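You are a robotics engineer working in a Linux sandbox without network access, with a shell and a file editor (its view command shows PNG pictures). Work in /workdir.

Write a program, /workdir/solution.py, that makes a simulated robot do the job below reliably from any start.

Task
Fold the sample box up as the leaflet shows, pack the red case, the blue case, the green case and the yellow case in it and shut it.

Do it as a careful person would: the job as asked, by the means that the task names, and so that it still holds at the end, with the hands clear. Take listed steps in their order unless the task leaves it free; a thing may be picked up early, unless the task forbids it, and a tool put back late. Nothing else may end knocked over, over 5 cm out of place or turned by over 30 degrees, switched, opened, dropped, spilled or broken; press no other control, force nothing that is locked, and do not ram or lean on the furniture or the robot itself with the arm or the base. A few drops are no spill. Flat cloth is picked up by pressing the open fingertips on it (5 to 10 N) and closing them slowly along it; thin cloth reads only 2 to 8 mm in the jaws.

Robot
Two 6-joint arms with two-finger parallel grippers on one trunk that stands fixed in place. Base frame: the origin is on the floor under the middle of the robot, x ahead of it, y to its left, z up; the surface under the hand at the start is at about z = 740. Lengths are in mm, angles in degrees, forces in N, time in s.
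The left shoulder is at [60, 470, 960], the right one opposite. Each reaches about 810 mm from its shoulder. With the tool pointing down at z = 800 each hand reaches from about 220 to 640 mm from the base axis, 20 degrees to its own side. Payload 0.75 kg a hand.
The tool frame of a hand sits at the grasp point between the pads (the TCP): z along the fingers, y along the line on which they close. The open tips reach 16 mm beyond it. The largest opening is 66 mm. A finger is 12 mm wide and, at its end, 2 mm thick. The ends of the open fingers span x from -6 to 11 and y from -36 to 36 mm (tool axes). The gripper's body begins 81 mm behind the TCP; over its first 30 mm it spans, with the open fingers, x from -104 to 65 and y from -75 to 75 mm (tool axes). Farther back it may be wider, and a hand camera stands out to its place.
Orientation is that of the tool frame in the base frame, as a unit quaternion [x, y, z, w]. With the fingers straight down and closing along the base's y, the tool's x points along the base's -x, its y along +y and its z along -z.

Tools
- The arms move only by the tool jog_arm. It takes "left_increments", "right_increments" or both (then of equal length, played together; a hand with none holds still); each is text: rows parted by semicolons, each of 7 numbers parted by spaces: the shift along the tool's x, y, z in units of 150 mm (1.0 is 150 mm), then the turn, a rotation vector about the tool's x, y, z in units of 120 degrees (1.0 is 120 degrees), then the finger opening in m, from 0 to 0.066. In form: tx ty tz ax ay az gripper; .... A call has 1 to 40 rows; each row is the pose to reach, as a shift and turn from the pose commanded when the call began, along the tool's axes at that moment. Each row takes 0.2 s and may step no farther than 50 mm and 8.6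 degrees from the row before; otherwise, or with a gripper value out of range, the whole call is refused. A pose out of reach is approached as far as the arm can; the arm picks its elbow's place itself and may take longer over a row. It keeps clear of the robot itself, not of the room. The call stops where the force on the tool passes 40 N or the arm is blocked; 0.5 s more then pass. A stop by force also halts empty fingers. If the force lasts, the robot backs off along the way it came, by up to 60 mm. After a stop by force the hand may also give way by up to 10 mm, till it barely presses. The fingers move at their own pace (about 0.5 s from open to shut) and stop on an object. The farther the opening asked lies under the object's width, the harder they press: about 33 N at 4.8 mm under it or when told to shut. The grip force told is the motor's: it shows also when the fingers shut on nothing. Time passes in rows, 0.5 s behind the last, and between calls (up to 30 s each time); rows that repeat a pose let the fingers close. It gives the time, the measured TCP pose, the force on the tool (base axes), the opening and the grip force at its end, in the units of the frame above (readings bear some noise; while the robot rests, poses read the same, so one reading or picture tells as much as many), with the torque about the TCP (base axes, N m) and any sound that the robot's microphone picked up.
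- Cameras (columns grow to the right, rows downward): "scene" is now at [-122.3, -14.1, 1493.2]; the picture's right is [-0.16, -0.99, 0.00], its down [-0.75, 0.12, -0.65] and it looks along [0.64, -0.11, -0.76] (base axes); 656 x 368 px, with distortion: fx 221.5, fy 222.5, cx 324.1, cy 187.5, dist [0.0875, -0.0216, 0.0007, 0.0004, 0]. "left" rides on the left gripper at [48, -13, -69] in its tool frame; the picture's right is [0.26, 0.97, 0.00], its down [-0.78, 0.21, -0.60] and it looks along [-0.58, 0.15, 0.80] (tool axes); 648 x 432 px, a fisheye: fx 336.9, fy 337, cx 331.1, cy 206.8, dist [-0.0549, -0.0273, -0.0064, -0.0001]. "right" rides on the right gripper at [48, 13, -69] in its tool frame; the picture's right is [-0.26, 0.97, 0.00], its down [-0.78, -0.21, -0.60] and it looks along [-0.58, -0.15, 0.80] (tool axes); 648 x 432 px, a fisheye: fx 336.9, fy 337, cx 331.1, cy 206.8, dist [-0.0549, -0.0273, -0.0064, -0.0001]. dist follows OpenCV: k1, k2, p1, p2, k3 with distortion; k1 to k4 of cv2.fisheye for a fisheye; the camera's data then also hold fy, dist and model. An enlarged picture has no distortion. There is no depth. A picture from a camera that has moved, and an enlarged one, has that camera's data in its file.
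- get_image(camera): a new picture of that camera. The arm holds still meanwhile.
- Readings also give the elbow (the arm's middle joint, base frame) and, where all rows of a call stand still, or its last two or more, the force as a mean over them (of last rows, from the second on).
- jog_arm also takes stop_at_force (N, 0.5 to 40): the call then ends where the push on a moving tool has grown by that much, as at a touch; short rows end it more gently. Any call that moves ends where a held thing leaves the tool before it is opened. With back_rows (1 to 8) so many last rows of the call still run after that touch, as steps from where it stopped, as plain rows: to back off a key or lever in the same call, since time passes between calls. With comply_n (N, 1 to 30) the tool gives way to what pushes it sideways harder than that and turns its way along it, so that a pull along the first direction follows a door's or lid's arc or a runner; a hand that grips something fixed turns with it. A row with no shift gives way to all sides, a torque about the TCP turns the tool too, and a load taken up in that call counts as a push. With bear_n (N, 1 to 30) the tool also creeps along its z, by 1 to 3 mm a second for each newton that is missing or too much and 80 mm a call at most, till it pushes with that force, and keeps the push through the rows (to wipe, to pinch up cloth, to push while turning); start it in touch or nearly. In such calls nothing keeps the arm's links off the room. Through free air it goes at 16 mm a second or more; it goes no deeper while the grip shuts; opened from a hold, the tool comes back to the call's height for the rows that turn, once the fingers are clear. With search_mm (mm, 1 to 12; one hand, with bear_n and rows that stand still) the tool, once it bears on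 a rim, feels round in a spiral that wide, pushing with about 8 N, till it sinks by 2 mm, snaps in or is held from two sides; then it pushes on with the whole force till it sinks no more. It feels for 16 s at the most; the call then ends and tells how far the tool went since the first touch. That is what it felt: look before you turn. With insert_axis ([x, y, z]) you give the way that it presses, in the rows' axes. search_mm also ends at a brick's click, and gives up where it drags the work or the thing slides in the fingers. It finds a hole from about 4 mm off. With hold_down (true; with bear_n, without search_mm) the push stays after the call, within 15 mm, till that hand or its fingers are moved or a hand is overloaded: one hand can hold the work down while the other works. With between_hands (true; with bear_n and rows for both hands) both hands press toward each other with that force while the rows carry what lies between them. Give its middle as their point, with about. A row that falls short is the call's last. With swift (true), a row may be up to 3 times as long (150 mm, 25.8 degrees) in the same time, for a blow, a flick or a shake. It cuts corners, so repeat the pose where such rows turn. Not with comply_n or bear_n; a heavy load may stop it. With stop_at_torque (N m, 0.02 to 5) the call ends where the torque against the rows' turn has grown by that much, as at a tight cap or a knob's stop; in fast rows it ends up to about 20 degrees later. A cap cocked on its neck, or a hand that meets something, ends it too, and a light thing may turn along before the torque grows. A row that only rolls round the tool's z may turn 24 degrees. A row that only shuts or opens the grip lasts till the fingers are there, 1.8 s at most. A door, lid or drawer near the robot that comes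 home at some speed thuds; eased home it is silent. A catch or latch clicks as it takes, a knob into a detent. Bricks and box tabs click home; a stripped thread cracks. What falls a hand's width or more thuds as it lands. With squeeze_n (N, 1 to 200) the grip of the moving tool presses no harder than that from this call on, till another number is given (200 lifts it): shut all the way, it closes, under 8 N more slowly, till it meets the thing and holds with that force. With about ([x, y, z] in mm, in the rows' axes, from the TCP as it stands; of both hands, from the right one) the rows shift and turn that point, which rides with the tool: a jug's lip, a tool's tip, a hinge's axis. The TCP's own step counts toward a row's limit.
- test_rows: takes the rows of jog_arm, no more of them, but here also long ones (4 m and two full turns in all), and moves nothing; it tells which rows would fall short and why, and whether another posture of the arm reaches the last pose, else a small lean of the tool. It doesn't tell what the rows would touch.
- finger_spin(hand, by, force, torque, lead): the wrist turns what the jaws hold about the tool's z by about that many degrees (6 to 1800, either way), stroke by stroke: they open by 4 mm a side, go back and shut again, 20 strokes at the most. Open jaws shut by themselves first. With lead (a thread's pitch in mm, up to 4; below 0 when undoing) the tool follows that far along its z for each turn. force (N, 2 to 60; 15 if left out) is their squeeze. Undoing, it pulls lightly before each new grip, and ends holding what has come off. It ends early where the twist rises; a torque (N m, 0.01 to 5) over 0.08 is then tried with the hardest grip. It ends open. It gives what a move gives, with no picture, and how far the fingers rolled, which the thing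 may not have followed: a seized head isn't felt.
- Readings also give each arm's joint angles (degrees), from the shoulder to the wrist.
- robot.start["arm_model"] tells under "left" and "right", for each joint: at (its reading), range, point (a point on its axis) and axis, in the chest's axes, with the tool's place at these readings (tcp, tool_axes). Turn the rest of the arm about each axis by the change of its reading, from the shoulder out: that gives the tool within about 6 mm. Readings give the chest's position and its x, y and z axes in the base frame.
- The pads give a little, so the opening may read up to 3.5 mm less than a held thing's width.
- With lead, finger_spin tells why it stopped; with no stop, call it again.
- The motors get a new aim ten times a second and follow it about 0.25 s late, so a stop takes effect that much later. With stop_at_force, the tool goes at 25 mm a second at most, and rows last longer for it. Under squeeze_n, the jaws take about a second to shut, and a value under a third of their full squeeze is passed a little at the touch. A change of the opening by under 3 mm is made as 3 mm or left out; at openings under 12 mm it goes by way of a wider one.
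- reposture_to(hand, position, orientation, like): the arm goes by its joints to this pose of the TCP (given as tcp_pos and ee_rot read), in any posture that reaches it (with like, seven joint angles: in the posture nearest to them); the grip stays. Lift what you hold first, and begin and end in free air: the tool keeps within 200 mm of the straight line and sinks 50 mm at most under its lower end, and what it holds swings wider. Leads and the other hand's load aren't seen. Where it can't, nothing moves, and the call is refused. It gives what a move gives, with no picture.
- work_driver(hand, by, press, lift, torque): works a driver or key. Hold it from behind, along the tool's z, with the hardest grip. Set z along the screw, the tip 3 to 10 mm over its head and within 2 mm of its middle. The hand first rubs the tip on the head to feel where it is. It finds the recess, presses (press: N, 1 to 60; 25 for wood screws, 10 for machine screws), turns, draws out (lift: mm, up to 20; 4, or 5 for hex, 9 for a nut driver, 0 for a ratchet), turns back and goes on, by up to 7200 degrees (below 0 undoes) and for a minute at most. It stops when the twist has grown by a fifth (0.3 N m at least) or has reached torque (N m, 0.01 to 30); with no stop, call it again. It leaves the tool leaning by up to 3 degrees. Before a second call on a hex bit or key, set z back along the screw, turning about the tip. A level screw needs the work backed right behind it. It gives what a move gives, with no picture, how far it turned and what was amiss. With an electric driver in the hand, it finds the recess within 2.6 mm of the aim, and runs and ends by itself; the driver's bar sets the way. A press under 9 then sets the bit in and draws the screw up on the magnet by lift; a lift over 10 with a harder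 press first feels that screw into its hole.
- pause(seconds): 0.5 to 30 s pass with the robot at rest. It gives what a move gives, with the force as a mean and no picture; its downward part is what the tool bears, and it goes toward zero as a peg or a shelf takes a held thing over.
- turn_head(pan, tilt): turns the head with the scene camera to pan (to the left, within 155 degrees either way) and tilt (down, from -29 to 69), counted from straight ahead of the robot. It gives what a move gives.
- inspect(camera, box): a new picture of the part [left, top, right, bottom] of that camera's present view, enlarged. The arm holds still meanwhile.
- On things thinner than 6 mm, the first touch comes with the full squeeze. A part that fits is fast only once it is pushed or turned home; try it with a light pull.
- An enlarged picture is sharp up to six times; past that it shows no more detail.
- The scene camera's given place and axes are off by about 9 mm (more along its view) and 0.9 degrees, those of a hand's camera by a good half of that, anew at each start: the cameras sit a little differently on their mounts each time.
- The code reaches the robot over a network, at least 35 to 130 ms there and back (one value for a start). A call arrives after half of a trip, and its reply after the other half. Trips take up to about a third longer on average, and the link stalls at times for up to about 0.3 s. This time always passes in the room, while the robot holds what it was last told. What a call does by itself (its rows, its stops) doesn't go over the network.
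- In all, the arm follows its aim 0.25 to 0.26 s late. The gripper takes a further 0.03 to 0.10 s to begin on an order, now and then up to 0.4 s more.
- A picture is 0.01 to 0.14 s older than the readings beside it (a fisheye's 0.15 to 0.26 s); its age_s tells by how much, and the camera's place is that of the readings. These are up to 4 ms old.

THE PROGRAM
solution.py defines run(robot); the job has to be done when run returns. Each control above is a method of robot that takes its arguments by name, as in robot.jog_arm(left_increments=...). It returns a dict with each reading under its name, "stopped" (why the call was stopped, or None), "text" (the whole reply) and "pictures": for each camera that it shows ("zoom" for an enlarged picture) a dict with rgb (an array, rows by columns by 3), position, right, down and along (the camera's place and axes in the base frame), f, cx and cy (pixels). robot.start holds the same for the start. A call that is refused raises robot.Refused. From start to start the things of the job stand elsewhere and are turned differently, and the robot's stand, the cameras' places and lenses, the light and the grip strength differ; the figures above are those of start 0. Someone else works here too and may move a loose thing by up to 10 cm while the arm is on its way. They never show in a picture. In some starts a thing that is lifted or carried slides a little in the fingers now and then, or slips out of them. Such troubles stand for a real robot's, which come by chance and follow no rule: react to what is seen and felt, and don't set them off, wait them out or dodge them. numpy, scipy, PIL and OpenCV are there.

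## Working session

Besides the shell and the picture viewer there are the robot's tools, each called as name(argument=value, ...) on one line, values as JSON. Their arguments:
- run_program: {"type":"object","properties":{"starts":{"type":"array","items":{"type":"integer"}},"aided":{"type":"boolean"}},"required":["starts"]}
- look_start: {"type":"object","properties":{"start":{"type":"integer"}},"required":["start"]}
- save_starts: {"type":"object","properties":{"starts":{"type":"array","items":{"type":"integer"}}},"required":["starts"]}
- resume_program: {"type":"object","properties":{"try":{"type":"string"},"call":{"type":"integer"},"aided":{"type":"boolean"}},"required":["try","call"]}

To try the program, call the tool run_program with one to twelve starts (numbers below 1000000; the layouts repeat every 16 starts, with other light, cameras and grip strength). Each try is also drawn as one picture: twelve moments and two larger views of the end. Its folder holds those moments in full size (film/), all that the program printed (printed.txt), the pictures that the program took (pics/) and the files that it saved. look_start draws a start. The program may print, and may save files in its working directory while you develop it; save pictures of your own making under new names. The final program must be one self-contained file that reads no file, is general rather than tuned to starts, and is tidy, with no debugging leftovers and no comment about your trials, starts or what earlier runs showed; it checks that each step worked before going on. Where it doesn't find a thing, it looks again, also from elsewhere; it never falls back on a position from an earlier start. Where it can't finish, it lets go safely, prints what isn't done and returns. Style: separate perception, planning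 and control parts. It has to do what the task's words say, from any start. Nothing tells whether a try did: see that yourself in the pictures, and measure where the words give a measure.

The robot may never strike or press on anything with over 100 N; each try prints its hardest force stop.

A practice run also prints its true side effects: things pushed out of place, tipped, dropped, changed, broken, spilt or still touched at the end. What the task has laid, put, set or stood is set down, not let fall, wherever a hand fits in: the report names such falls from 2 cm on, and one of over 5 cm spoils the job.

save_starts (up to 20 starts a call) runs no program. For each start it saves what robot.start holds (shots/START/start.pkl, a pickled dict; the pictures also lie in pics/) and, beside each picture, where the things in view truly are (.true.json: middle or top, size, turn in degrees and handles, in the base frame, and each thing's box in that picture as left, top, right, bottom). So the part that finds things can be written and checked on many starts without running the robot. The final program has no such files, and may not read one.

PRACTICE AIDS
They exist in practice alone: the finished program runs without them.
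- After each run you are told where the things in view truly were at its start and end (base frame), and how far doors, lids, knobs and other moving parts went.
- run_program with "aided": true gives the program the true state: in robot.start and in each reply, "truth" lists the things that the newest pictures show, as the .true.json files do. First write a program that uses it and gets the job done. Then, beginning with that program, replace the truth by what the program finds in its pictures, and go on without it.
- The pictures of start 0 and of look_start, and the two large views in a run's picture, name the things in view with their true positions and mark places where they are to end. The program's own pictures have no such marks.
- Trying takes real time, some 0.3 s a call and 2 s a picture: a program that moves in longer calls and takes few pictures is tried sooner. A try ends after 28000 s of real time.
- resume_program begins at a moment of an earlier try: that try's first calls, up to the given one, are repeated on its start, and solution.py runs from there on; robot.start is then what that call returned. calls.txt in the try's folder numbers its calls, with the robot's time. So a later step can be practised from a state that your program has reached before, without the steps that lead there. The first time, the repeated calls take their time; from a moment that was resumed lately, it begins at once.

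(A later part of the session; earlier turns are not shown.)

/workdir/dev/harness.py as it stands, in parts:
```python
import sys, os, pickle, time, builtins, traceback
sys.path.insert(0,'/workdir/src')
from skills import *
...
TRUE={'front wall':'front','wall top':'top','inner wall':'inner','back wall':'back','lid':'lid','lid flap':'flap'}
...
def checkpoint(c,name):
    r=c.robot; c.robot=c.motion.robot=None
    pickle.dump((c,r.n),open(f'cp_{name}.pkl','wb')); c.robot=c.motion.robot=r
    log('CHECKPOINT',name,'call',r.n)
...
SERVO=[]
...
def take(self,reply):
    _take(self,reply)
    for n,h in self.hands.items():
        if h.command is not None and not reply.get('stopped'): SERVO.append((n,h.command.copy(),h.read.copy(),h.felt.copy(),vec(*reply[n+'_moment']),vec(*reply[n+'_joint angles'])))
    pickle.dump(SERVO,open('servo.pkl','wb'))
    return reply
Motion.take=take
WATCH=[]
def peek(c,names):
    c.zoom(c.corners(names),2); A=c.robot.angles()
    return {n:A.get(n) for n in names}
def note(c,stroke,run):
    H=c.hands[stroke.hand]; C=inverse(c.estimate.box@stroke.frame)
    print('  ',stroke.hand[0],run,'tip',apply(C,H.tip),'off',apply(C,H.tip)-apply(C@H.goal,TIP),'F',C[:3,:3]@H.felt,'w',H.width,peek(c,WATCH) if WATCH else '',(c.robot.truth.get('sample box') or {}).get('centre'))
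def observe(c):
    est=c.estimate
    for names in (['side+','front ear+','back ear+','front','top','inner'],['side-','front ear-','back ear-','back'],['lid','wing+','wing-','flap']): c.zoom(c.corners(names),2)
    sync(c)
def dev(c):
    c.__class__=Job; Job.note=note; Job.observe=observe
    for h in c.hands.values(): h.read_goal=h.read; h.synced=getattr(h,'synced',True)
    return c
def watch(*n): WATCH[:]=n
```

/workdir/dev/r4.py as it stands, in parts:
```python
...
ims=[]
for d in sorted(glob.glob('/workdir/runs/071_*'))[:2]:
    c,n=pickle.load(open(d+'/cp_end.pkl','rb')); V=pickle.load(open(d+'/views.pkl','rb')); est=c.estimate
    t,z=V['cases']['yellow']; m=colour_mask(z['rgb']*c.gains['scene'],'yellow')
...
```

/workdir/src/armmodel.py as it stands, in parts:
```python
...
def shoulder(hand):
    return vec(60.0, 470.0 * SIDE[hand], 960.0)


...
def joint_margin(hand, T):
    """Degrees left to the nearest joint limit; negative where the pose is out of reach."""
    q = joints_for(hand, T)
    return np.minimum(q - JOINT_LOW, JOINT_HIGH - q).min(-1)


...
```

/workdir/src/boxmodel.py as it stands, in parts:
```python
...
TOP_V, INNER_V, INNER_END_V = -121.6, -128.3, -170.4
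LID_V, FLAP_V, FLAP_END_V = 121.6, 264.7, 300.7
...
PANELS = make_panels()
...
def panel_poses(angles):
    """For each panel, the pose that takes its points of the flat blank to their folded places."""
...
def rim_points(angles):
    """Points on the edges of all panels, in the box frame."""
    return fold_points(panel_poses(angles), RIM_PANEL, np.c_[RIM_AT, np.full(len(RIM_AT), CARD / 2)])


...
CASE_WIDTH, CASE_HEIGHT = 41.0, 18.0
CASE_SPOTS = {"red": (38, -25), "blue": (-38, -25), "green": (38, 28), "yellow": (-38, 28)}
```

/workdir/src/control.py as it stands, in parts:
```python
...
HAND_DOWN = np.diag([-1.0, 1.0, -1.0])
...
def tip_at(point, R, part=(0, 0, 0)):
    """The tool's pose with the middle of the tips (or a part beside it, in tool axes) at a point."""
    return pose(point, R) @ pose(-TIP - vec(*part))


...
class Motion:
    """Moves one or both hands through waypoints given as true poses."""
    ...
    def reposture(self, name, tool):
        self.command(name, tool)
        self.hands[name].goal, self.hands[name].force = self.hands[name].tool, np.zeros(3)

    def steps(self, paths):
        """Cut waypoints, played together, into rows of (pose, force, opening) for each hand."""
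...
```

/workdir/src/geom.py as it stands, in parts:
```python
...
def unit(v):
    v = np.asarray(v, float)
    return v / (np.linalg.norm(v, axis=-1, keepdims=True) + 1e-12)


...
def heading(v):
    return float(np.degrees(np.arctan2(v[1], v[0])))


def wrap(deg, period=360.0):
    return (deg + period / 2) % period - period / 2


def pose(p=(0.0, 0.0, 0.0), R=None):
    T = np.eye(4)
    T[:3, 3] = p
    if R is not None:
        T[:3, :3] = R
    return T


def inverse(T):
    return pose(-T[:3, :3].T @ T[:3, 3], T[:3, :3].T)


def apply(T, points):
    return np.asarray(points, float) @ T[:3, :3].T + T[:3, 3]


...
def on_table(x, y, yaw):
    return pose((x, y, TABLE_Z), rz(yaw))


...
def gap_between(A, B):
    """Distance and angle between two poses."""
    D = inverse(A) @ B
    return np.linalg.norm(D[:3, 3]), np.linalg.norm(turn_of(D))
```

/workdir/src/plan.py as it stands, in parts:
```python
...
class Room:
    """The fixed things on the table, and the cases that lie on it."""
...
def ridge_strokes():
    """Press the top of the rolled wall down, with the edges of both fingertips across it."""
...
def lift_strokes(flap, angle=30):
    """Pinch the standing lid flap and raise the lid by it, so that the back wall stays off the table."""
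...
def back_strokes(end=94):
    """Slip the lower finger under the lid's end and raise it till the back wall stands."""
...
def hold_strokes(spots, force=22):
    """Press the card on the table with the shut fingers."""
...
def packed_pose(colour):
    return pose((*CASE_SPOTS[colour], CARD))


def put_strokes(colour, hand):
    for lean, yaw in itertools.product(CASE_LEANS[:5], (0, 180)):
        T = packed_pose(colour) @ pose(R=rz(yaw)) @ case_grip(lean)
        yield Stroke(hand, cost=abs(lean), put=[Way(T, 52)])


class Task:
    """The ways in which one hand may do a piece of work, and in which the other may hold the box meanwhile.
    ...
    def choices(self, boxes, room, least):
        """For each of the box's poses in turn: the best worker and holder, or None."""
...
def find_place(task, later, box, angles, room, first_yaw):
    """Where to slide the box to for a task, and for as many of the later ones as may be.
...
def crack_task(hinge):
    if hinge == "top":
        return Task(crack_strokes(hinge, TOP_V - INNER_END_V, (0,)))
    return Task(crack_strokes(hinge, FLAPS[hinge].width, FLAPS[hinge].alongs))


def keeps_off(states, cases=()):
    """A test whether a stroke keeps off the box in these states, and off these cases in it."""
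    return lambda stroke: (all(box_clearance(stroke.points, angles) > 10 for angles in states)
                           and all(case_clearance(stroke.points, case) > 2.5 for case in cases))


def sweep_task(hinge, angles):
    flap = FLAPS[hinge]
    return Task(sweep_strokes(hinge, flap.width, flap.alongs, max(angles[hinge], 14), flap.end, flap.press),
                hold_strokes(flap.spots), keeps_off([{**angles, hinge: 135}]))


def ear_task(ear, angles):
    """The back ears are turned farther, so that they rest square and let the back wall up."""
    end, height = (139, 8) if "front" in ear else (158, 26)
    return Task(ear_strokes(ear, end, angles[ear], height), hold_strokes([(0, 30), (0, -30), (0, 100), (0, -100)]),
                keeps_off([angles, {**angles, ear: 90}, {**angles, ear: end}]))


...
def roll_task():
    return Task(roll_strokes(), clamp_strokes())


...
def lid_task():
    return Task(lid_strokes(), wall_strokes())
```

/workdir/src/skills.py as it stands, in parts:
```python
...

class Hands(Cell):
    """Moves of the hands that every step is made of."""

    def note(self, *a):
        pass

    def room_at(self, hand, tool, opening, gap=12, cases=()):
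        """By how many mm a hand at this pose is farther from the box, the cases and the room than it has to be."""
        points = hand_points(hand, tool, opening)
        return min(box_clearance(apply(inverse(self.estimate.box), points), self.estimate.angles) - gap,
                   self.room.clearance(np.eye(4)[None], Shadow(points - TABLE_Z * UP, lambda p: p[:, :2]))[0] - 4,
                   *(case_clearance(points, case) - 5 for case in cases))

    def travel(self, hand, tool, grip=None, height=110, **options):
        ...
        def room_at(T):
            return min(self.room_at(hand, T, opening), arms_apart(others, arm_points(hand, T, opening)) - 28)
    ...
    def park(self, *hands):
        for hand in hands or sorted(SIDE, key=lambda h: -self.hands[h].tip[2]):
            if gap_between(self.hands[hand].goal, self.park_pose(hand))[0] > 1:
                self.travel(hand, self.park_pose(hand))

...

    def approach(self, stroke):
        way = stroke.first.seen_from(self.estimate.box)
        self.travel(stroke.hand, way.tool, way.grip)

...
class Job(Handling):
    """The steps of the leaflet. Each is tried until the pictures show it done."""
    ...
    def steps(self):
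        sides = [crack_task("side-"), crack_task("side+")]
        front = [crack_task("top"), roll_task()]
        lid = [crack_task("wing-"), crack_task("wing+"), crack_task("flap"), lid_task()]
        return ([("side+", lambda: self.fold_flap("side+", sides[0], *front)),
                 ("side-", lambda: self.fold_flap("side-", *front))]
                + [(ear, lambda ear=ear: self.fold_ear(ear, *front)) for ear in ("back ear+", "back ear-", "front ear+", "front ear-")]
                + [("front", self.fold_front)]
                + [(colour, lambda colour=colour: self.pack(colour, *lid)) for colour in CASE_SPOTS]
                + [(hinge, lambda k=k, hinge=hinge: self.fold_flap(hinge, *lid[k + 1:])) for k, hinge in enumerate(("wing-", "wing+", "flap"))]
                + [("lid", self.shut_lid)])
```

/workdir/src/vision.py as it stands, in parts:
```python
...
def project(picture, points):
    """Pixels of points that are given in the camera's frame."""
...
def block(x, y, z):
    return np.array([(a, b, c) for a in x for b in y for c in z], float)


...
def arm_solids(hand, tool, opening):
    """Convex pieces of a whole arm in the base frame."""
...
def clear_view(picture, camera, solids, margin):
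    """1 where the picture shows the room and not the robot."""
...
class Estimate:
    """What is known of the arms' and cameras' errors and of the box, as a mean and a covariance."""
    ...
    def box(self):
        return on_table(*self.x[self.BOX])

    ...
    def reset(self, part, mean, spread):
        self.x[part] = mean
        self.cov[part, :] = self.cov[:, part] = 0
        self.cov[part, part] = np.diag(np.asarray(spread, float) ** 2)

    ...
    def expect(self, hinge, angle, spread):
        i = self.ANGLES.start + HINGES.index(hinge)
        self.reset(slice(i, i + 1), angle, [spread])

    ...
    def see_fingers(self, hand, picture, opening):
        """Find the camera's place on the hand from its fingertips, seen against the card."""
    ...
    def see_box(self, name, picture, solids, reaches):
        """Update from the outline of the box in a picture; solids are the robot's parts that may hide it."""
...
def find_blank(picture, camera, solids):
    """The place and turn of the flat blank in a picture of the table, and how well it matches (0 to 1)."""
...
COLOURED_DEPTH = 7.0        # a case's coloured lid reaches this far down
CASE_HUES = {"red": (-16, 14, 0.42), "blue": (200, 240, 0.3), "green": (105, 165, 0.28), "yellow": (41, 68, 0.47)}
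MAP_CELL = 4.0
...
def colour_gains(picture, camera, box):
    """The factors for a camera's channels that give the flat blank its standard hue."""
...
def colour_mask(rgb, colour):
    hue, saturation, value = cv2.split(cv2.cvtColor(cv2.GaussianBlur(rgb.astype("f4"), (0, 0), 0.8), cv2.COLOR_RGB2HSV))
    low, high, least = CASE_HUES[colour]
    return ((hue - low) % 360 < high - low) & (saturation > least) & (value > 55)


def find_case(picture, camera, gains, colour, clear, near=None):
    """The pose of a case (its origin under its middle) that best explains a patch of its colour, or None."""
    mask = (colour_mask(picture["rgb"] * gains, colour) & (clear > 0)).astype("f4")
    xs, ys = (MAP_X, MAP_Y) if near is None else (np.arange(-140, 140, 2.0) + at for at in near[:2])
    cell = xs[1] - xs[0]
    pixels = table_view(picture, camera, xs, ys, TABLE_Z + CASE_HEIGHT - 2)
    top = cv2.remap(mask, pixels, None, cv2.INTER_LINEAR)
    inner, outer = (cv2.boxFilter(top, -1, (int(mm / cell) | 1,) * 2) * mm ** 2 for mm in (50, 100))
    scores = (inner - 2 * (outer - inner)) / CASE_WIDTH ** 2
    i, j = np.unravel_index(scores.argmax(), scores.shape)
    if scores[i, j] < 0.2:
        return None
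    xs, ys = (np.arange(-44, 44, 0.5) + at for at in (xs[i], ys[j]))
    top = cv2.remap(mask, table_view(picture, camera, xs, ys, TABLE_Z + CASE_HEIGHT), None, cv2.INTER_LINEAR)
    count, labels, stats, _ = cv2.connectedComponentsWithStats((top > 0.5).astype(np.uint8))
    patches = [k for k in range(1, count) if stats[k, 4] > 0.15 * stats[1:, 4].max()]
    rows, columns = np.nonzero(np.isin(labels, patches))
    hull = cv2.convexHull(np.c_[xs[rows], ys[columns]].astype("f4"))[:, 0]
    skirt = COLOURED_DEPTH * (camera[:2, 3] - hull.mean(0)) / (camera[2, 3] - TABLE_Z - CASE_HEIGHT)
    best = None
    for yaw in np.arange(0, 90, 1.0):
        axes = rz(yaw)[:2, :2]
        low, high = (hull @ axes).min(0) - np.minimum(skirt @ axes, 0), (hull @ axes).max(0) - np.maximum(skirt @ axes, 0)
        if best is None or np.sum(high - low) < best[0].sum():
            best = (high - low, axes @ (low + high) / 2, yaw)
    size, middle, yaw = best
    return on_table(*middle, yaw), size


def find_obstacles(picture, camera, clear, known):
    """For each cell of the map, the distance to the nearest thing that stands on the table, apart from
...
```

View /workdir/m1.png

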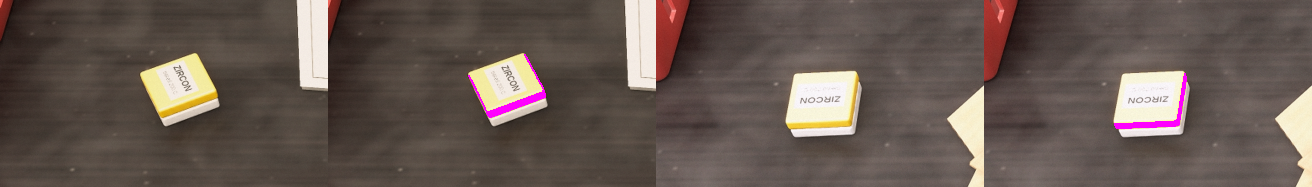

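```bash
cd /workdir; python - <<'EOF'
p='/workdir/src/vision.py'; s=open(p).read()
s=s.replace('''CASE_HUES = {"red": (-16, 14, 0.42), "blue": (200, 240, 0.3), "green": (105, 165, 0.28), "yellow": (41, 68, 0.47)}''',
'''CASE_HUES = {                # hues, and the least saturation at each
    "red": ((-16, 14), (0.36, 0.42)), "blue": ((195, 240), (0.3, 0.3)), "green": ((105, 165), (0.26, 0.26)),
    "yellow": ((37, 52, 68), (0.65, 0.26, 0.26))}''')
s=s.replace('''    low, high, least = CASE_HUES[colour]
    return ((hue - low) % 360 < high - low) & (saturation > least) & (value > 55)''','''    return (saturation > np.interp(wrap(hue - 120) + 120, *CASE_HUES[colour], left=1, right=1)) & (value > 55)''')
s=s.replace("return on_table(*middle, yaw), size","return on_table(*middle, yaw) if np.abs(size - CASE_WIDTH).max() < 11 else None")
open(p,'w').write(s)
EOF
cat > src/work.py <<'EOF'
from control import *


def pointing(direction, chisel):
    """The tool's axes with the fingers along direction and its x as near to chisel as may be."""
    z = unit(direction)
    x = unit(vec(*chisel) - z * (z @ vec(*chisel)))
    return np.stack([x, np.cross(z, x), z], 1)


def leaning(azimuth, lean, roll=0.0):
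    """The tool's axes with the fingers down, leant by lean so that they point toward azimuth; at roll 0
    the camera is on the side that they point away from."""
    return rz(azimuth) @ ry(-lean) @ rz(roll) @ HAND_DOWN


def bearing(hand, point):
    return heading(vec(*point) - shoulder(hand))


def park_pose(hand):
    return pose((300, 430 * SIDE[hand], 990), leaning(-30 * SIDE[hand], 0))
EOF
python - <<'EOF'
p='/workdir/src/skills.py'; s=open(p).read()
s=s.replace("self.park_pose(","park_pose(")
s=s.replace('''class Hands(Cell):''','''class Cell:
    """The robot, and what its cameras tell."""

    def __init__(self, robot):
        self.robot = robot
        self.estimate = Estimate(robot.start)
        self.motion = Motion(robot, self.estimate)
        self.hands = self.motion.hands
        self.gains = {}
        self.room = Room(None, {})

    def solids(self):
        return [s for h in self.hands.values() for s in arm_solids(h.name, h.tool, h.width)]

    def picture(self, camera):
        return self.robot.get_image(camera=camera)["pictures"][camera]

    def zoom(self, points, margin=6):
        """An enlarged scene picture that holds these points of the base frame."""
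        pixels = project(self.overview, apply(inverse(self.estimate.camera("scene", self.overview)), points))
        size = self.overview["rgb"].shape[1::-1]
        low, high = np.clip(pixels.min(0) - margin, 0, size), np.clip(pixels.max(0) + margin, 0, size)
        return self.robot.inspect(camera="scene", box=[int(v) for v in (*low, *high)])["pictures"]["zoom"]

    def corners(self, names=PANELS):
        poses = panel_poses(self.estimate.angles)
        return np.vstack([apply(self.estimate.box @ poses[n], np.c_[PANELS[n][3], np.zeros(len(PANELS[n][3]))])
                          for n in names])

    def find_box(self):
        est = self.estimate
        self.robot.turn_head(pan=0, tilt=55)
        self.overview = self.picture("scene")
        place, match = find_blank(self.overview, est.camera("scene", self.overview), self.solids())
        est.reset(est.BOX, place, (30, 30, 5))
        zoom = self.zoom(self.corners(), 10)
        fits = []
        middle = vec(0, (FLAP_END_V + INNER_END_V) / 2, 0)
        state = est.x.copy(), est.cov.copy()
        for guess in (place, vec(*apply(on_table(*place), 2 * middle)[:2], wrap(place[2] + 180))):
            est.x, est.cov = state[0].copy(), state[1].copy()
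            est.reset(est.BOX, guess, (30, 30, 5))
            fits.append((est.see_box("scene", zoom, self.solids(), (20, 14, 10, 6, 4, 3, 3)), est.x, est.cov))
        print("blank", place, match, [int(f[0][0]) for f in fits])
        _, est.x, est.cov = max(fits, key=lambda f: f[0][0])
        self.gains["scene"] = colour_gains(zoom, est.camera("scene", zoom), est.box)
        self.first_yaw = est.x[est.BOX][2]

    def look_at_table(self):
        """Find the cases, and the first time also whatever else stands on the table."""
        picture = self.zoom(block((190, 800), (-560, 560), (TABLE_Z,)))
        camera = self.estimate.camera("scene", picture)
        clear = clear_view(picture, camera, self.solids(), 2)
        found = {colour: find_case(picture, camera, self.gains["scene"], colour, clear) for colour in CASE_SPOTS}
        self.room.cases = {colour: case for colour, case in found.items() if case is not None}
        if self.room.distances is None:
            known = [self.corners([name]) for name in PANELS]
            known += [apply(case, block((-24, 24), (-24, 24), (0, 20))) for case in self.room.cases.values()]
            self.room.distances = find_obstacles(picture, camera, clear, known)

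    def see_case(self, colour, hand):
        picture = self.picture(hand)
        camera = self.estimate.camera(hand, picture)
        return find_case(picture, camera, self.gains[hand], colour, clear_view(picture, camera, self.solids(), 2),
                         self.room.cases[colour][:2, 3])


class Hands(Cell):''')
s=s.replace('''    def approach(self, stroke):''','''    def calibrate(self, hand):
        """Look at the flat blank from several sides, to learn where the hand and its camera truly are."""
        est, s = self.estimate, SIDE[hand]
        views = [((0, 20 + 40 * s, 45), 20, 0), ((0, 30 * s, 110), 10, 60), ((0, 60 + 60 * s, 120), 15, -60),
                 ((-20, 60 + 130 * s, 90), -10, 0), ((20, 60 * s, 100), 30, 0)]
        for k, (at, lean, roll) in enumerate(views):
            p = apply(est.box, at)
            p[0] = np.clip(p[0], 300, 440)
            poses = [tip_at(p, leaning(bearing(hand, p), lean + more, roll)) for more in (0, 10, 20, 30)]
            T = next((T for T in poses if joint_margin(hand, T) > 3 and self.room_at(hand, T, WIDE_OPEN) > 0), None)
            if T is None:
                print("skip view", k)
                continue
            self.travel(hand, T, WIDE_OPEN, height=90)
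            picture = self.picture(hand)
            if hand not in self.gains:
                m = est.see_fingers(hand, picture, self.hands[hand].width)
                print("fingers", len(m), np.median(np.abs(m)))
                self.gains[hand] = colour_gains(picture, est.camera(hand, picture), est.box)
                continue
            r = est.see_box(hand, picture, self.solids(), (40, 30, 20, 12, 8, 5, 3, 3) if k < 3 else (16, 10, 6, 3, 3))
            print(hand, k, int(r[0]), r[1], est.x[est.PLAY], est.x[est.BOX])
        self.park(hand)

    def survey(self):
        for hand in SIDE:
            self.motion.reposture(hand, park_pose(hand))
        self.find_box()
        self.look_at_table()
        for hand in SIDE:
            self.calibrate(hand)
        self.room.distances = None
        self.look_at_table()

    def approach(self, stroke):''')
open(p,'w').write(s)

p='/workdir/dev/harness.py'; s=open(p).read()
i=s.index("def note(c,stroke,run)")
s=s[:i]+'''def note(c,stroke,run):
    H=c.hands[stroke.hand]; C=inverse(c.estimate.box@stroke.frame)
    print('  ',stroke.hand[0],run,'tip',apply(C,H.tip),'off',apply(C,H.tip)-apply(C@H.goal,TIP),'F',C[:3,:3]@H.felt,'w',H.width,c.motion.reply.get('heard') or '',peek(c,WATCH) if WATCH else '')
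DATA=[]
GROUPS=(['side+','front ear+','back ear+','front','top','inner'],['side-','front ear-','back ear-','back'],['lid','wing+','wing-','flap'])
def true_angles(c): return {TRUE[n[11:]]:t['now'] for n,t in c.robot.truth.items() if n[11:] in TRUE and n.startswith('sample box')}
def record(c,cam,pic,hinges,hand):
    est=c.estimate
    DATA.append(dict(cam=cam,n=c.robot.n,pic={k:v for k,v in pic.items() if k!='rgb'},hinges=hinges,hand=hand,x=est.x.copy(),cov=est.cov.copy(),solids=c.solids(),
        angles=true_angles(c),box=c.robot.truth['sample box'],cases=dict(c.room.cases),tools={h.name:(h.read,h.width) for h in c.hands.values()}))
    pickle.dump((DATA,est.mount,c.gains),open('data.pkl','wb'))
def short(A): return ' '.join('%s:%d'%(k.replace('front ear','fe').replace('back ear','be'),round(v)) for k,v in A.items() if abs(v)>1.6)
def observe(c,*hinges,hand=None):
    est=c.estimate
    if hinges:
        for names in GROUPS: c.zoom(c.corners(names),2)
    pic=c.zoom(np.vstack([c.corners(),apply(est.box,rim_points(true_angles(c)))]),14); record(c,'scene',pic,hinges,hand)
    for n,a in true_angles(c).items(): est.expect(n,a,0.05)
    b=c.robot.truth['sample box']; t=vec(*b['centre'][:2],b['yaw'])
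    if not hasattr(c,'bias'): c.bias=est.x[est.BOX]-t
    est.reset(est.BOX,t+c.bias,(4,4,1.5))
    r=est.see_box('scene',pic,c.solids(),(6,4,3,3))
    if hinges or not hand: print('sync',int(r[0]),r[1],est.x[est.BOX],'err',est.x[est.BOX]-t-c.bias,'tilt',b['tilt'],short(est.angles))
    if hand: record(c,hand,c.picture(hand),hinges,hand)
    if all(gap_between(h.goal,park_pose(h.name))[0]<5 for h in c.hands.values()): c.look_at_table()
def dev(c):
    c.__class__=Job; Job.note=note; Job.observe=observe
    return c
def watch(*n): WATCH[:]=n
def go(c,first=None,last=None):
    names=[n for n,_ in c.steps()]
    for name,step in c.steps()[names.index(first) if first else 0:names.index(last)+1 if last else None]:
        print('==',name,'t',c.motion.reply['time_s']); step(); checkpoint(c,name.replace(' ','_'))
'''
s=s.replace('''    pickle.dump(SERVO,open('servo.pkl','wb'))
''','').replace("Motion.take=take\n","")
open(p,'w').write(s)
EOF
cat > dev/r5.py <<'EOF'
import sys,pickle,glob,os,time; sys.path.insert(0,'/workdir/src')
import skills,work; work.Cell=skills.Cell
from skills import *
np.set_printoptions(precision=0,suppress=True,linewidth=150)
def study(d):
    c,n=pickle.load(open(d+'/cp_end.pkl','rb')); V=pickle.load(open(d+'/views.pkl','rb')); est=c.estimate
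    pic=V['table']; cam=est.camera('scene',pic); clear=clear_view(pic,cam,c.solids(),2)
    cases={col:find_case(pic,cam,c.gains['scene'],col,clear) for col in CASE_SPOTS}
    known=[c.corners([n]) for n in PANELS]+[apply(T,block((-23,23),(-23,23),(0,20))) for T in cases.values()]
    room=Room(find_obstacles(pic,cam,clear,known),cases); box=est.box; A=dict(est.angles); y0=est.x[est.BOX][2]
    out=[d[-8:]+str(est.x[est.BOX])]
    front=[crack_task('top'),roll_task()]; lid=[crack_task("wing-"), crack_task("wing+"), crack_task("flap"), lid_task()]
    def arrange(name,task,*later):
        nonlocal box
        t=time.time()
        if next(task.choices(box[None],room,4)): return
        try: box,bl=find_place(task,later,box,A,room,y0)
        except Failed as e: out.append(name+' FAIL'); return
        out.append('%s %s %s %.0fs'%(name,vec(*box[:2,3],heading(box[:,0])),''.join(b[0] for b in bl),time.time()-t))
        for b in bl: room.cases.pop(b)
    def flap(h,rest,*later):
        arrange('crack '+h,crack_task(h),sweep_task(h,A),*later); arrange('sweep '+h,sweep_task(h,A),*later); A[h]=rest
    flap('side+',80,crack_task('side-'),*front); flap('side-',80,*front)
    for e in ("back ear+", "back ear-", "front ear+", "front ear-"): arrange(e,ear_task(e,A),*front); A[e]=85
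    arrange('top',front[0],front[1]); arrange('roll',front[1]); A.update(front=90,top=90,inner=90); A['side+']=A['side-']=90; arrange('ridge',Task(ridge_strokes()))
    for col in CASE_SPOTS: arrange(col,Task(put_strokes(col,'right' if col in('red','blue') else 'left')),*lid)
    room.cases={}
    flap('wing-',100,*lid[1:]); flap('wing+',100,*lid[2:]); flap('flap',70,*lid[3:])
    clear=keeps_off([{**A,'back':b} for b in (60,96)],[packed_pose(k) for k in CASE_SPOTS]); H=list(hold_strokes([(0,-30),(0,-10)])); scoop=Task(back_strokes(),H,clear)
    arrange('lift',Task(lift_strokes(70,40),H,clear),scoop,lid_task()); arrange('scoop',scoop,lid_task()); A['back']=40; arrange('lid',lid_task())
    return '; '.join(out)
from multiprocessing import Pool
for r in Pool(6).map(study,sorted(glob.glob('/workdir/runs/071_*'))): print(r)
EOF
nproc; time OMP_NUM_THREADS=1 python dev/r5.py
```

```text
2
1_start0[304.  21.  32.]; crack side- [392. -20.   8.] b 3s; back ear+ [368. -20.   8.]  5s; front ear+ [330. -20.   8.]  5s; roll FAIL; crack wing- [418. -20.   8.]  1s
1_start1[337. -51. -37.]; back ear+ [318. -20. -13.] g 7s; front ear- [380. -35. -13.]  4s; roll FAIL
_start12[479.  -2.  -5.]; crack side+ [392. -80.  -5.]  4s; back ear+ [330. -35.   3.] g 7s; back ear- [342. -35.  -5.]  7s; roll FAIL; crack wing- [368. -35.  -5.]  3s
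1_start2[485. -14.  19.]; crack side+ [368.  -5.  19.]  8s; front ear+ [368.  -5.  -5.]  9s; roll FAIL
1_start5[ 350. -149.   32.]; back ear+ [342. -95.  32.]  8s; back ear- [380. -65.   8.] g 11s; roll FAIL; crack wing- [418. -65.   8.]  1s
1_start9[447.  30.   4.]; crack side+ [355. -35.  -4.]  2s; crack side- [392. -35.   4.]  3s; back ear+ [368.  -5.   4.]  6s; roll FAIL; crack wing- [368.  -5.  -4.]  3s
real	0m43.862s
user	1m24.916s
sys	0m0.783s
```

```bash
cd /workdir; ls; wc -l src/*.py dev/*.py; cat src/geom.py src/armmodel.py src/boxmodel.py
```

```text
dev
geo0.py
geo1.py
m1.png
m2.png
pics
rect.png
runs
s.png
shots
solution.py
src
src_old
start0
true_poses.npy
    93 src/armmodel.py
   112 src/boxmodel.py
   206 src/control.py
   108 src/geom.py
   607 src/plan.py
   450 src/skills.py
   392 src/vision.py
    22 src/work.py
    24 dev/a1.py
    21 dev/a2.py
    11 dev/a3.py
    21 dev/a4.py
    56 dev/a5.py
    15 dev/base.py
    25 dev/e1.py
    21 dev/e2.py
    41 dev/e3.py
    35 dev/e4.py
    63 dev/flat.py
   108 dev/harness.py
    29 dev/kin.py
    20 dev/p1.py
     9 dev/r1.py
    20 dev/r2.py
    22 dev/r3.py
     9 dev/r4.py
    33 dev/r5.py
    19 dev/s1.py
    14 dev/t1.py
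    17 dev/v1.py
    23 dev/v2.py
  2646 total
import functools
import itertools
import re

import cv2
import numpy as np
from scipy.ndimage import map_coordinates
from scipy.spatial import cKDTree
from scipy.spatial.transform import Rotation

# ======================================================================================
# Geometry (mm, degrees; a pose is a 4 x 4 matrix)
# ======================================================================================

TABLE_Z = 740.0
UP = np.array([0.0, 0.0, 1.0])


class Failed(Exception):
    """A step of the job could not be done."""


def vec(*values):
    return np.array(values, float)


def unit(v):
    v = np.asarray(v, float)
    return v / (np.linalg.norm(v, axis=-1, keepdims=True) + 1e-12)


def sin(deg):
    return np.sin(np.radians(deg))


def cos(deg):
    return np.cos(np.radians(deg))


def heading(v):
    return float(np.degrees(np.arctan2(v[1], v[0])))


def wrap(deg, period=360.0):
    return (deg + period / 2) % period - period / 2


def pose(p=(0.0, 0.0, 0.0), R=None):
    T = np.eye(4)
    T[:3, 3] = p
    if R is not None:
        T[:3, :3] = R
    return T


def inverse(T):
    return pose(-T[:3, :3].T @ T[:3, 3], T[:3, :3].T)


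def apply(T, points):
    return np.asarray(points, float) @ T[:3, :3].T + T[:3, 3]


def turn(rotation_vector):
    return cv2.Rodrigues(np.radians(np.asarray(rotation_vector, float)))[0]


def turn_of(R):
    return np.degrees(Rotation.from_matrix(R[:3, :3]).as_rotvec())


def rx(deg):
    c, s = cos(deg), sin(deg)
    return np.array([[1, 0, 0], [0, c, -s], [0, s, c]])


def ry(deg):
    c, s = cos(deg), sin(deg)
    return np.array([[c, 0, s], [0, 1, 0], [-s, 0, c]])


def rz(deg):
    c, s = cos(deg), sin(deg)
    return np.array([[c, -s, 0], [s, c, 0], [0, 0, 1]])


def nudge(x):
    """The pose of a shift x[:3] and a rotation vector x[3:]."""
    return pose(x[:3], turn(x[3:6]))


def nudge_of(T):
    return np.r_[T[:3, 3], turn_of(T)]


def on_table(x, y, yaw):
    return pose((x, y, TABLE_Z), rz(yaw))


def blend(A, B, f):
    return pose(A[:3, 3] + f * (B[:3, 3] - A[:3, 3]),
                A[:3, :3] @ turn(f * turn_of(A[:3, :3].T @ B[:3, :3])))


def gap_between(A, B):
    """Distance and angle between two poses."""
    D = inverse(A) @ B
    return np.linalg.norm(D[:3, 3]), np.linalg.norm(turn_of(D))
from geom import *

# ======================================================================================
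# Model of the arms
# ======================================================================================

SIDE = {"left": 1, "right": -1}
UPPER_ARM, FOREARM, WRIST_TO_TCP = np.hypot(60.0, 300.0), 300.0, 199.8
WRIST_TO_TOOL = np.array([[0.0, 0, 1], [0, 1, 0], [-1, 0, 0]])
JOINT_AXIS = (2, 1, 1, 0, 1, 0)
JOINT_LOW = vec(-170, -100, 12, -150, 8, -170)
JOINT_HIGH = vec(170, 67, 170, 150, 122, 170)
LINK_MASSES = ((1, (20, 0, 210), 0.79), (2, (110, 0, 0), 0.32), (3, (50, 0, 0), 0.41),
               (4, (45, 0, 0), 0.12), (5, (5, 0, 0), 0.62))
JOINT_GIVE = vec(0.55, 0.175, 0.22, 0.5, 0.5, 2.0)       # degrees per N m

# The fingertip is a chisel: its edge runs along the tool's x, its middle is at TIP.
TIP = vec(3.55, 0.0, 16.0)
TIP_HALF_WIDTH = 5.15
WIDE_OPEN = 66.0


def shoulder(hand):
    return vec(60.0, 470.0 * SIDE[hand], 960.0)


def joint_frames(hand, q):
    frames = [pose(shoulder(hand), rz(q[0]))]
    for shift, R in (((0, 0, 0), ry(q[1])), ((60, 0, 300), ry(q[2] - 90)), ((200, 0, 0), rx(q[3])),
                     ((100, 0, 0), ry(q[4])), ((105, 0, 0), rx(q[5])),
                     ((WRIST_TO_TCP - 105, 0, 0), WRIST_TO_TOOL)):
        frames.append(frames[-1] @ pose(shift, R))
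    return frames


def tool_at(hand, q):
    return joint_frames(hand, q)[-1]


def joints_for(hand, T):
    """Joint angles for a tool pose (or a stack of them), elbow up and wrist bent down."""
    x, y, z = T[..., :3, 0], T[..., :3, 1], T[..., :3, 2]
    w = T[..., :3, 3] - WRIST_TO_TCP * z - shoulder(hand)
    d = np.linalg.norm(w, axis=-1)
    a, b = UPPER_ARM, FOREARM
    at_shoulder = np.arccos(np.clip((a * a + d * d - b * b) / (2 * a * d), -1, 1))
    at_wrist = np.arccos(np.clip((b * b + d * d - a * a) / (2 * b * d), -1, 1))
    rise, q1 = np.arcsin(w[..., 2] / d), np.arctan2(w[..., 1], w[..., 0])
    q2, pitch = np.arctan2(60.0, -300.0) - np.pi / 2 - rise - at_shoulder, at_wrist - rise
    c1, s1, cp, sp = np.cos(q1), np.sin(q1), np.cos(pitch), np.sin(pitch)

    def along_forearm(v):
        return (c1 * v[..., 0] + s1 * v[..., 1]) * cp - sp * v[..., 2]

    side, up = c1 * z[..., 1] - s1 * z[..., 0], (c1 * z[..., 0] + s1 * z[..., 1]) * sp + cp * z[..., 2]
    return np.degrees(np.stack([q1, q2, pitch + np.pi / 2 - q2, np.arctan2(side, -up),
                                np.arccos(np.clip(along_forearm(z), -1, 1)),
                                np.arctan2(along_forearm(y), -along_forearm(x))], -1))


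def joint_margin(hand, T):
    """Degrees left to the nearest joint limit; negative where the pose is out of reach."""
    q = joints_for(hand, T)
    return np.minimum(q - JOINT_LOW, JOINT_HIGH - q).min(-1)


def joint_torques(frames, point, force, upto=5):
    """Torques (N m) that a force at a point has about the joints up to the given one."""
    torques = np.zeros(6)
    for j in range(upto + 1):
        r, a = point - frames[j][:3, 3], frames[j][:3, JOINT_AXIS[j]]
        torques[j] = (a[0] * (r[1] * force[2] - r[2] * force[1]) + a[1] * (r[2] * force[0] - r[0] * force[2])
                      + a[2] * (r[0] * force[1] - r[1] * force[0])) / 1000
    return torques


def sag_and_friction(frames):
    """By how many degrees each joint hangs off its command, and the half width of its dead band."""
    g = sum(joint_torques(frames, apply(frames[k], at), (0, 0, -9.81 * m), k) for k, at, m in LINK_MASSES)
    sag = vec(0, 0.15, 0, 0, 0, 0) + vec(0, 0.135, 0.175, 0.5, 0.55, 0) * g
    band = vec(0.25, 0.15, 0.35, 0.18, 0.15, 0.3) + vec(0, 0.085, 0.025, 0, 0, 0) * np.abs(g)
    return sag, band


def true_tool(hand, read, errors):
    """Where the tool is, from its reading and the arm's errors (6 joint offsets, a shift of the base)."""
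    q = joints_for(hand, read)
    return pose(errors[6:9]) @ tool_at(hand, q + errors[:6]) @ inverse(tool_at(hand, q)) @ read


def joints_to_read(hand, T, errors):
    """The joint readings at which the tool truly is at T."""
    return joints_for(hand, pose(-errors[6:9]) @ T) - errors[:6]
from armmodel import *

# ======================================================================================
# Model of the box. Box frame: origin under the middle of the floor, u across the blank,
# v along it toward the lid, z up. "+" and "-" name the parts at positive and negative u.
# ======================================================================================

CARD = 2.8                      # thickness
SIDE_U, WALL_V, WALL_H = 91.5, 76.6, 45.1
EAR_V, WING_U = 73.3, 87.0
TOP_V, INNER_V, INNER_END_V = -121.6, -128.3, -170.4
LID_V, FLAP_V, FLAP_END_V = 121.6, 264.7, 300.7
SLOTS = [[(s * 33, -67.5), (s * 69, -67.5), (s * 69, -72), (s * 33, -72)] for s in (1, -1)]


def mirrored(half):
    return half + [(-u, v) for u, v in reversed(half)]


def make_panels():
    """name: (parent, a point of the hinge, its axis, outline), all as in the flat blank."""
    panels = {
        "floor": (None, (0, 0), (1, 0), mirrored([(SIDE_U, -WALL_V), (SIDE_U, WALL_V)])),
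        "front": ("floor", (0, -WALL_V), (-1, 0), mirrored([(93, TOP_V), (93, -80), (SIDE_U, -WALL_V)])),
        "top": ("front", (0, TOP_V), (-1, 0), mirrored([(88.5, INNER_V), (88.5, TOP_V)])),
        "inner": ("top", (0, INNER_V), (-1, 0), mirrored(
            [(33, INNER_END_V), (35, -173.4), (66, -173.4), (68, INNER_END_V), (86, INNER_END_V), (88.5, INNER_V)])),
        "back": ("floor", (0, WALL_V), (1, 0), mirrored([(92.5, WALL_V), (92.5, LID_V)])),
        "lid": ("back", (0, LID_V), (1, 0), mirrored([(88.5, LID_V), (88.5, FLAP_V)])),
        "flap": ("lid", (0, FLAP_V), (1, 0), mirrored([(83, FLAP_V), (71, FLAP_END_V)])),
    }
    for s, tag in ((1, "+"), (-1, "-")):
        def sided(points):
            return [(s * u, v) for u, v in points[::s]]
        panels["side" + tag] = ("floor", (s * SIDE_U, 0), (0, -s), sided(
            [(SIDE_U, -EAR_V), (136.6, -EAR_V), (136.6, EAR_V), (SIDE_U, EAR_V)]))
        panels["front ear" + tag] = ("side" + tag, (0, -EAR_V), (-1, 0), sided(
            [(95.3, -EAR_V), (95.3, -131), (125, -131), (134.5, -112), (134.5, -EAR_V)]))
        panels["back ear" + tag] = ("side" + tag, (0, EAR_V), (1, 0), sided(
            [(134.5, EAR_V), (134.5, 106), (125, 125), (95.3, 125), (95.3, EAR_V)]))
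        panels["wing" + tag] = ("lid", (s * WING_U, 0), (0, -s), sided(
            [(88.5, 128), (96, 129.5), (103, 134), (110, 142), (118, 154), (124.5, 167), (124.5, 242), (88.5, 256.5)]))
    return {name: (parent, vec(*at, CARD / 2), vec(*axis, 0), np.array(outline, float))
            for name, (parent, at, axis, outline) in panels.items()}


PANELS = make_panels()
HINGES = [name for name in PANELS if name != "floor"]


def panel_poses(angles):
    """For each panel, the pose that takes its points of the flat blank to their folded places."""
    poses = {"floor": np.eye(4)}
    for name in HINGES:
        parent, at, axis, _ = PANELS[name]
        R = turn(axis * angles.get(name, 0.0))
        poses[name] = poses[parent] @ pose(at - R @ at, R)
    return poses


def inside_polygon(outline, points):
    """Which of the points (.., 2) lie within the outline."""
    x, y = points[..., 0], points[..., 1]
    inside = np.zeros(x.shape, bool)
    for (ax, ay), (bx, by) in zip(outline, np.roll(outline, -1, 0)):
        if ay != by:
            inside ^= ((ay > y) != (by > y)) & (x < ax + (y - ay) * (bx - ax) / (by - ay))
    return inside


def make_rim(step=4.0):
    """Points along the cut edges: their panel's number, place, outward normal, and their edge's number."""
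    rim = []
    edge = 0
    for number, (name, (_, _, _, outline)) in enumerate(PANELS.items()):
        for loop in [outline] + ([np.array(s, float) for s in SLOTS] if name == "floor" else []):
            for a, b in zip(loop, np.roll(loop, -1, 0)):
                length = np.linalg.norm(b - a)
                if length < 6:
                    continue
                edge += 1
                t = (b - a) / length
                n = vec(t[1], -t[0])
                if inside_polygon(loop, (a + b) / 2 + 0.3 * n) == (loop is outline):
                    n = -n
                for d in np.linspace(2, length - 2, max(2, int(length / step))):
                    p = a + d * t
                    joined = loop is outline and any(inside_polygon(o[3], p + 1.8 * n) for o in PANELS.values())
                    rim.append((number, *p, *n, edge, joined))
    rim = np.array(rim)
    return rim[:, 0].astype(int), rim[:, 1:3], rim[:, 3:5], rim[:, 5].astype(int), rim[:, 6] > 0


RIM_PANEL, RIM_AT, RIM_NORMAL, RIM_EDGE, RIM_IS_CREASE = make_rim()


def fold_points(poses, panel, points):
    stack = np.array([poses[name] for name in PANELS])[panel]
    return np.einsum("nij,nj->ni", stack[:, :3, :3], points) + stack[:, :3, 3]


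def rim_points(angles):
    """Points on the edges of all panels, in the box frame."""
    return fold_points(panel_poses(angles), RIM_PANEL, np.c_[RIM_AT, np.full(len(RIM_AT), CARD / 2)])


def distance_to_block(points, low, high):
    return np.linalg.norm(np.maximum(np.maximum(low - points, points - high), 0), axis=-1)


CASE_WIDTH, CASE_HEIGHT = 41.0, 18.0
CASE_SPOTS = {"red": (38, -25), "blue": (-38, -25), "green": (38, 28), "yellow": (-38, 28)}
```

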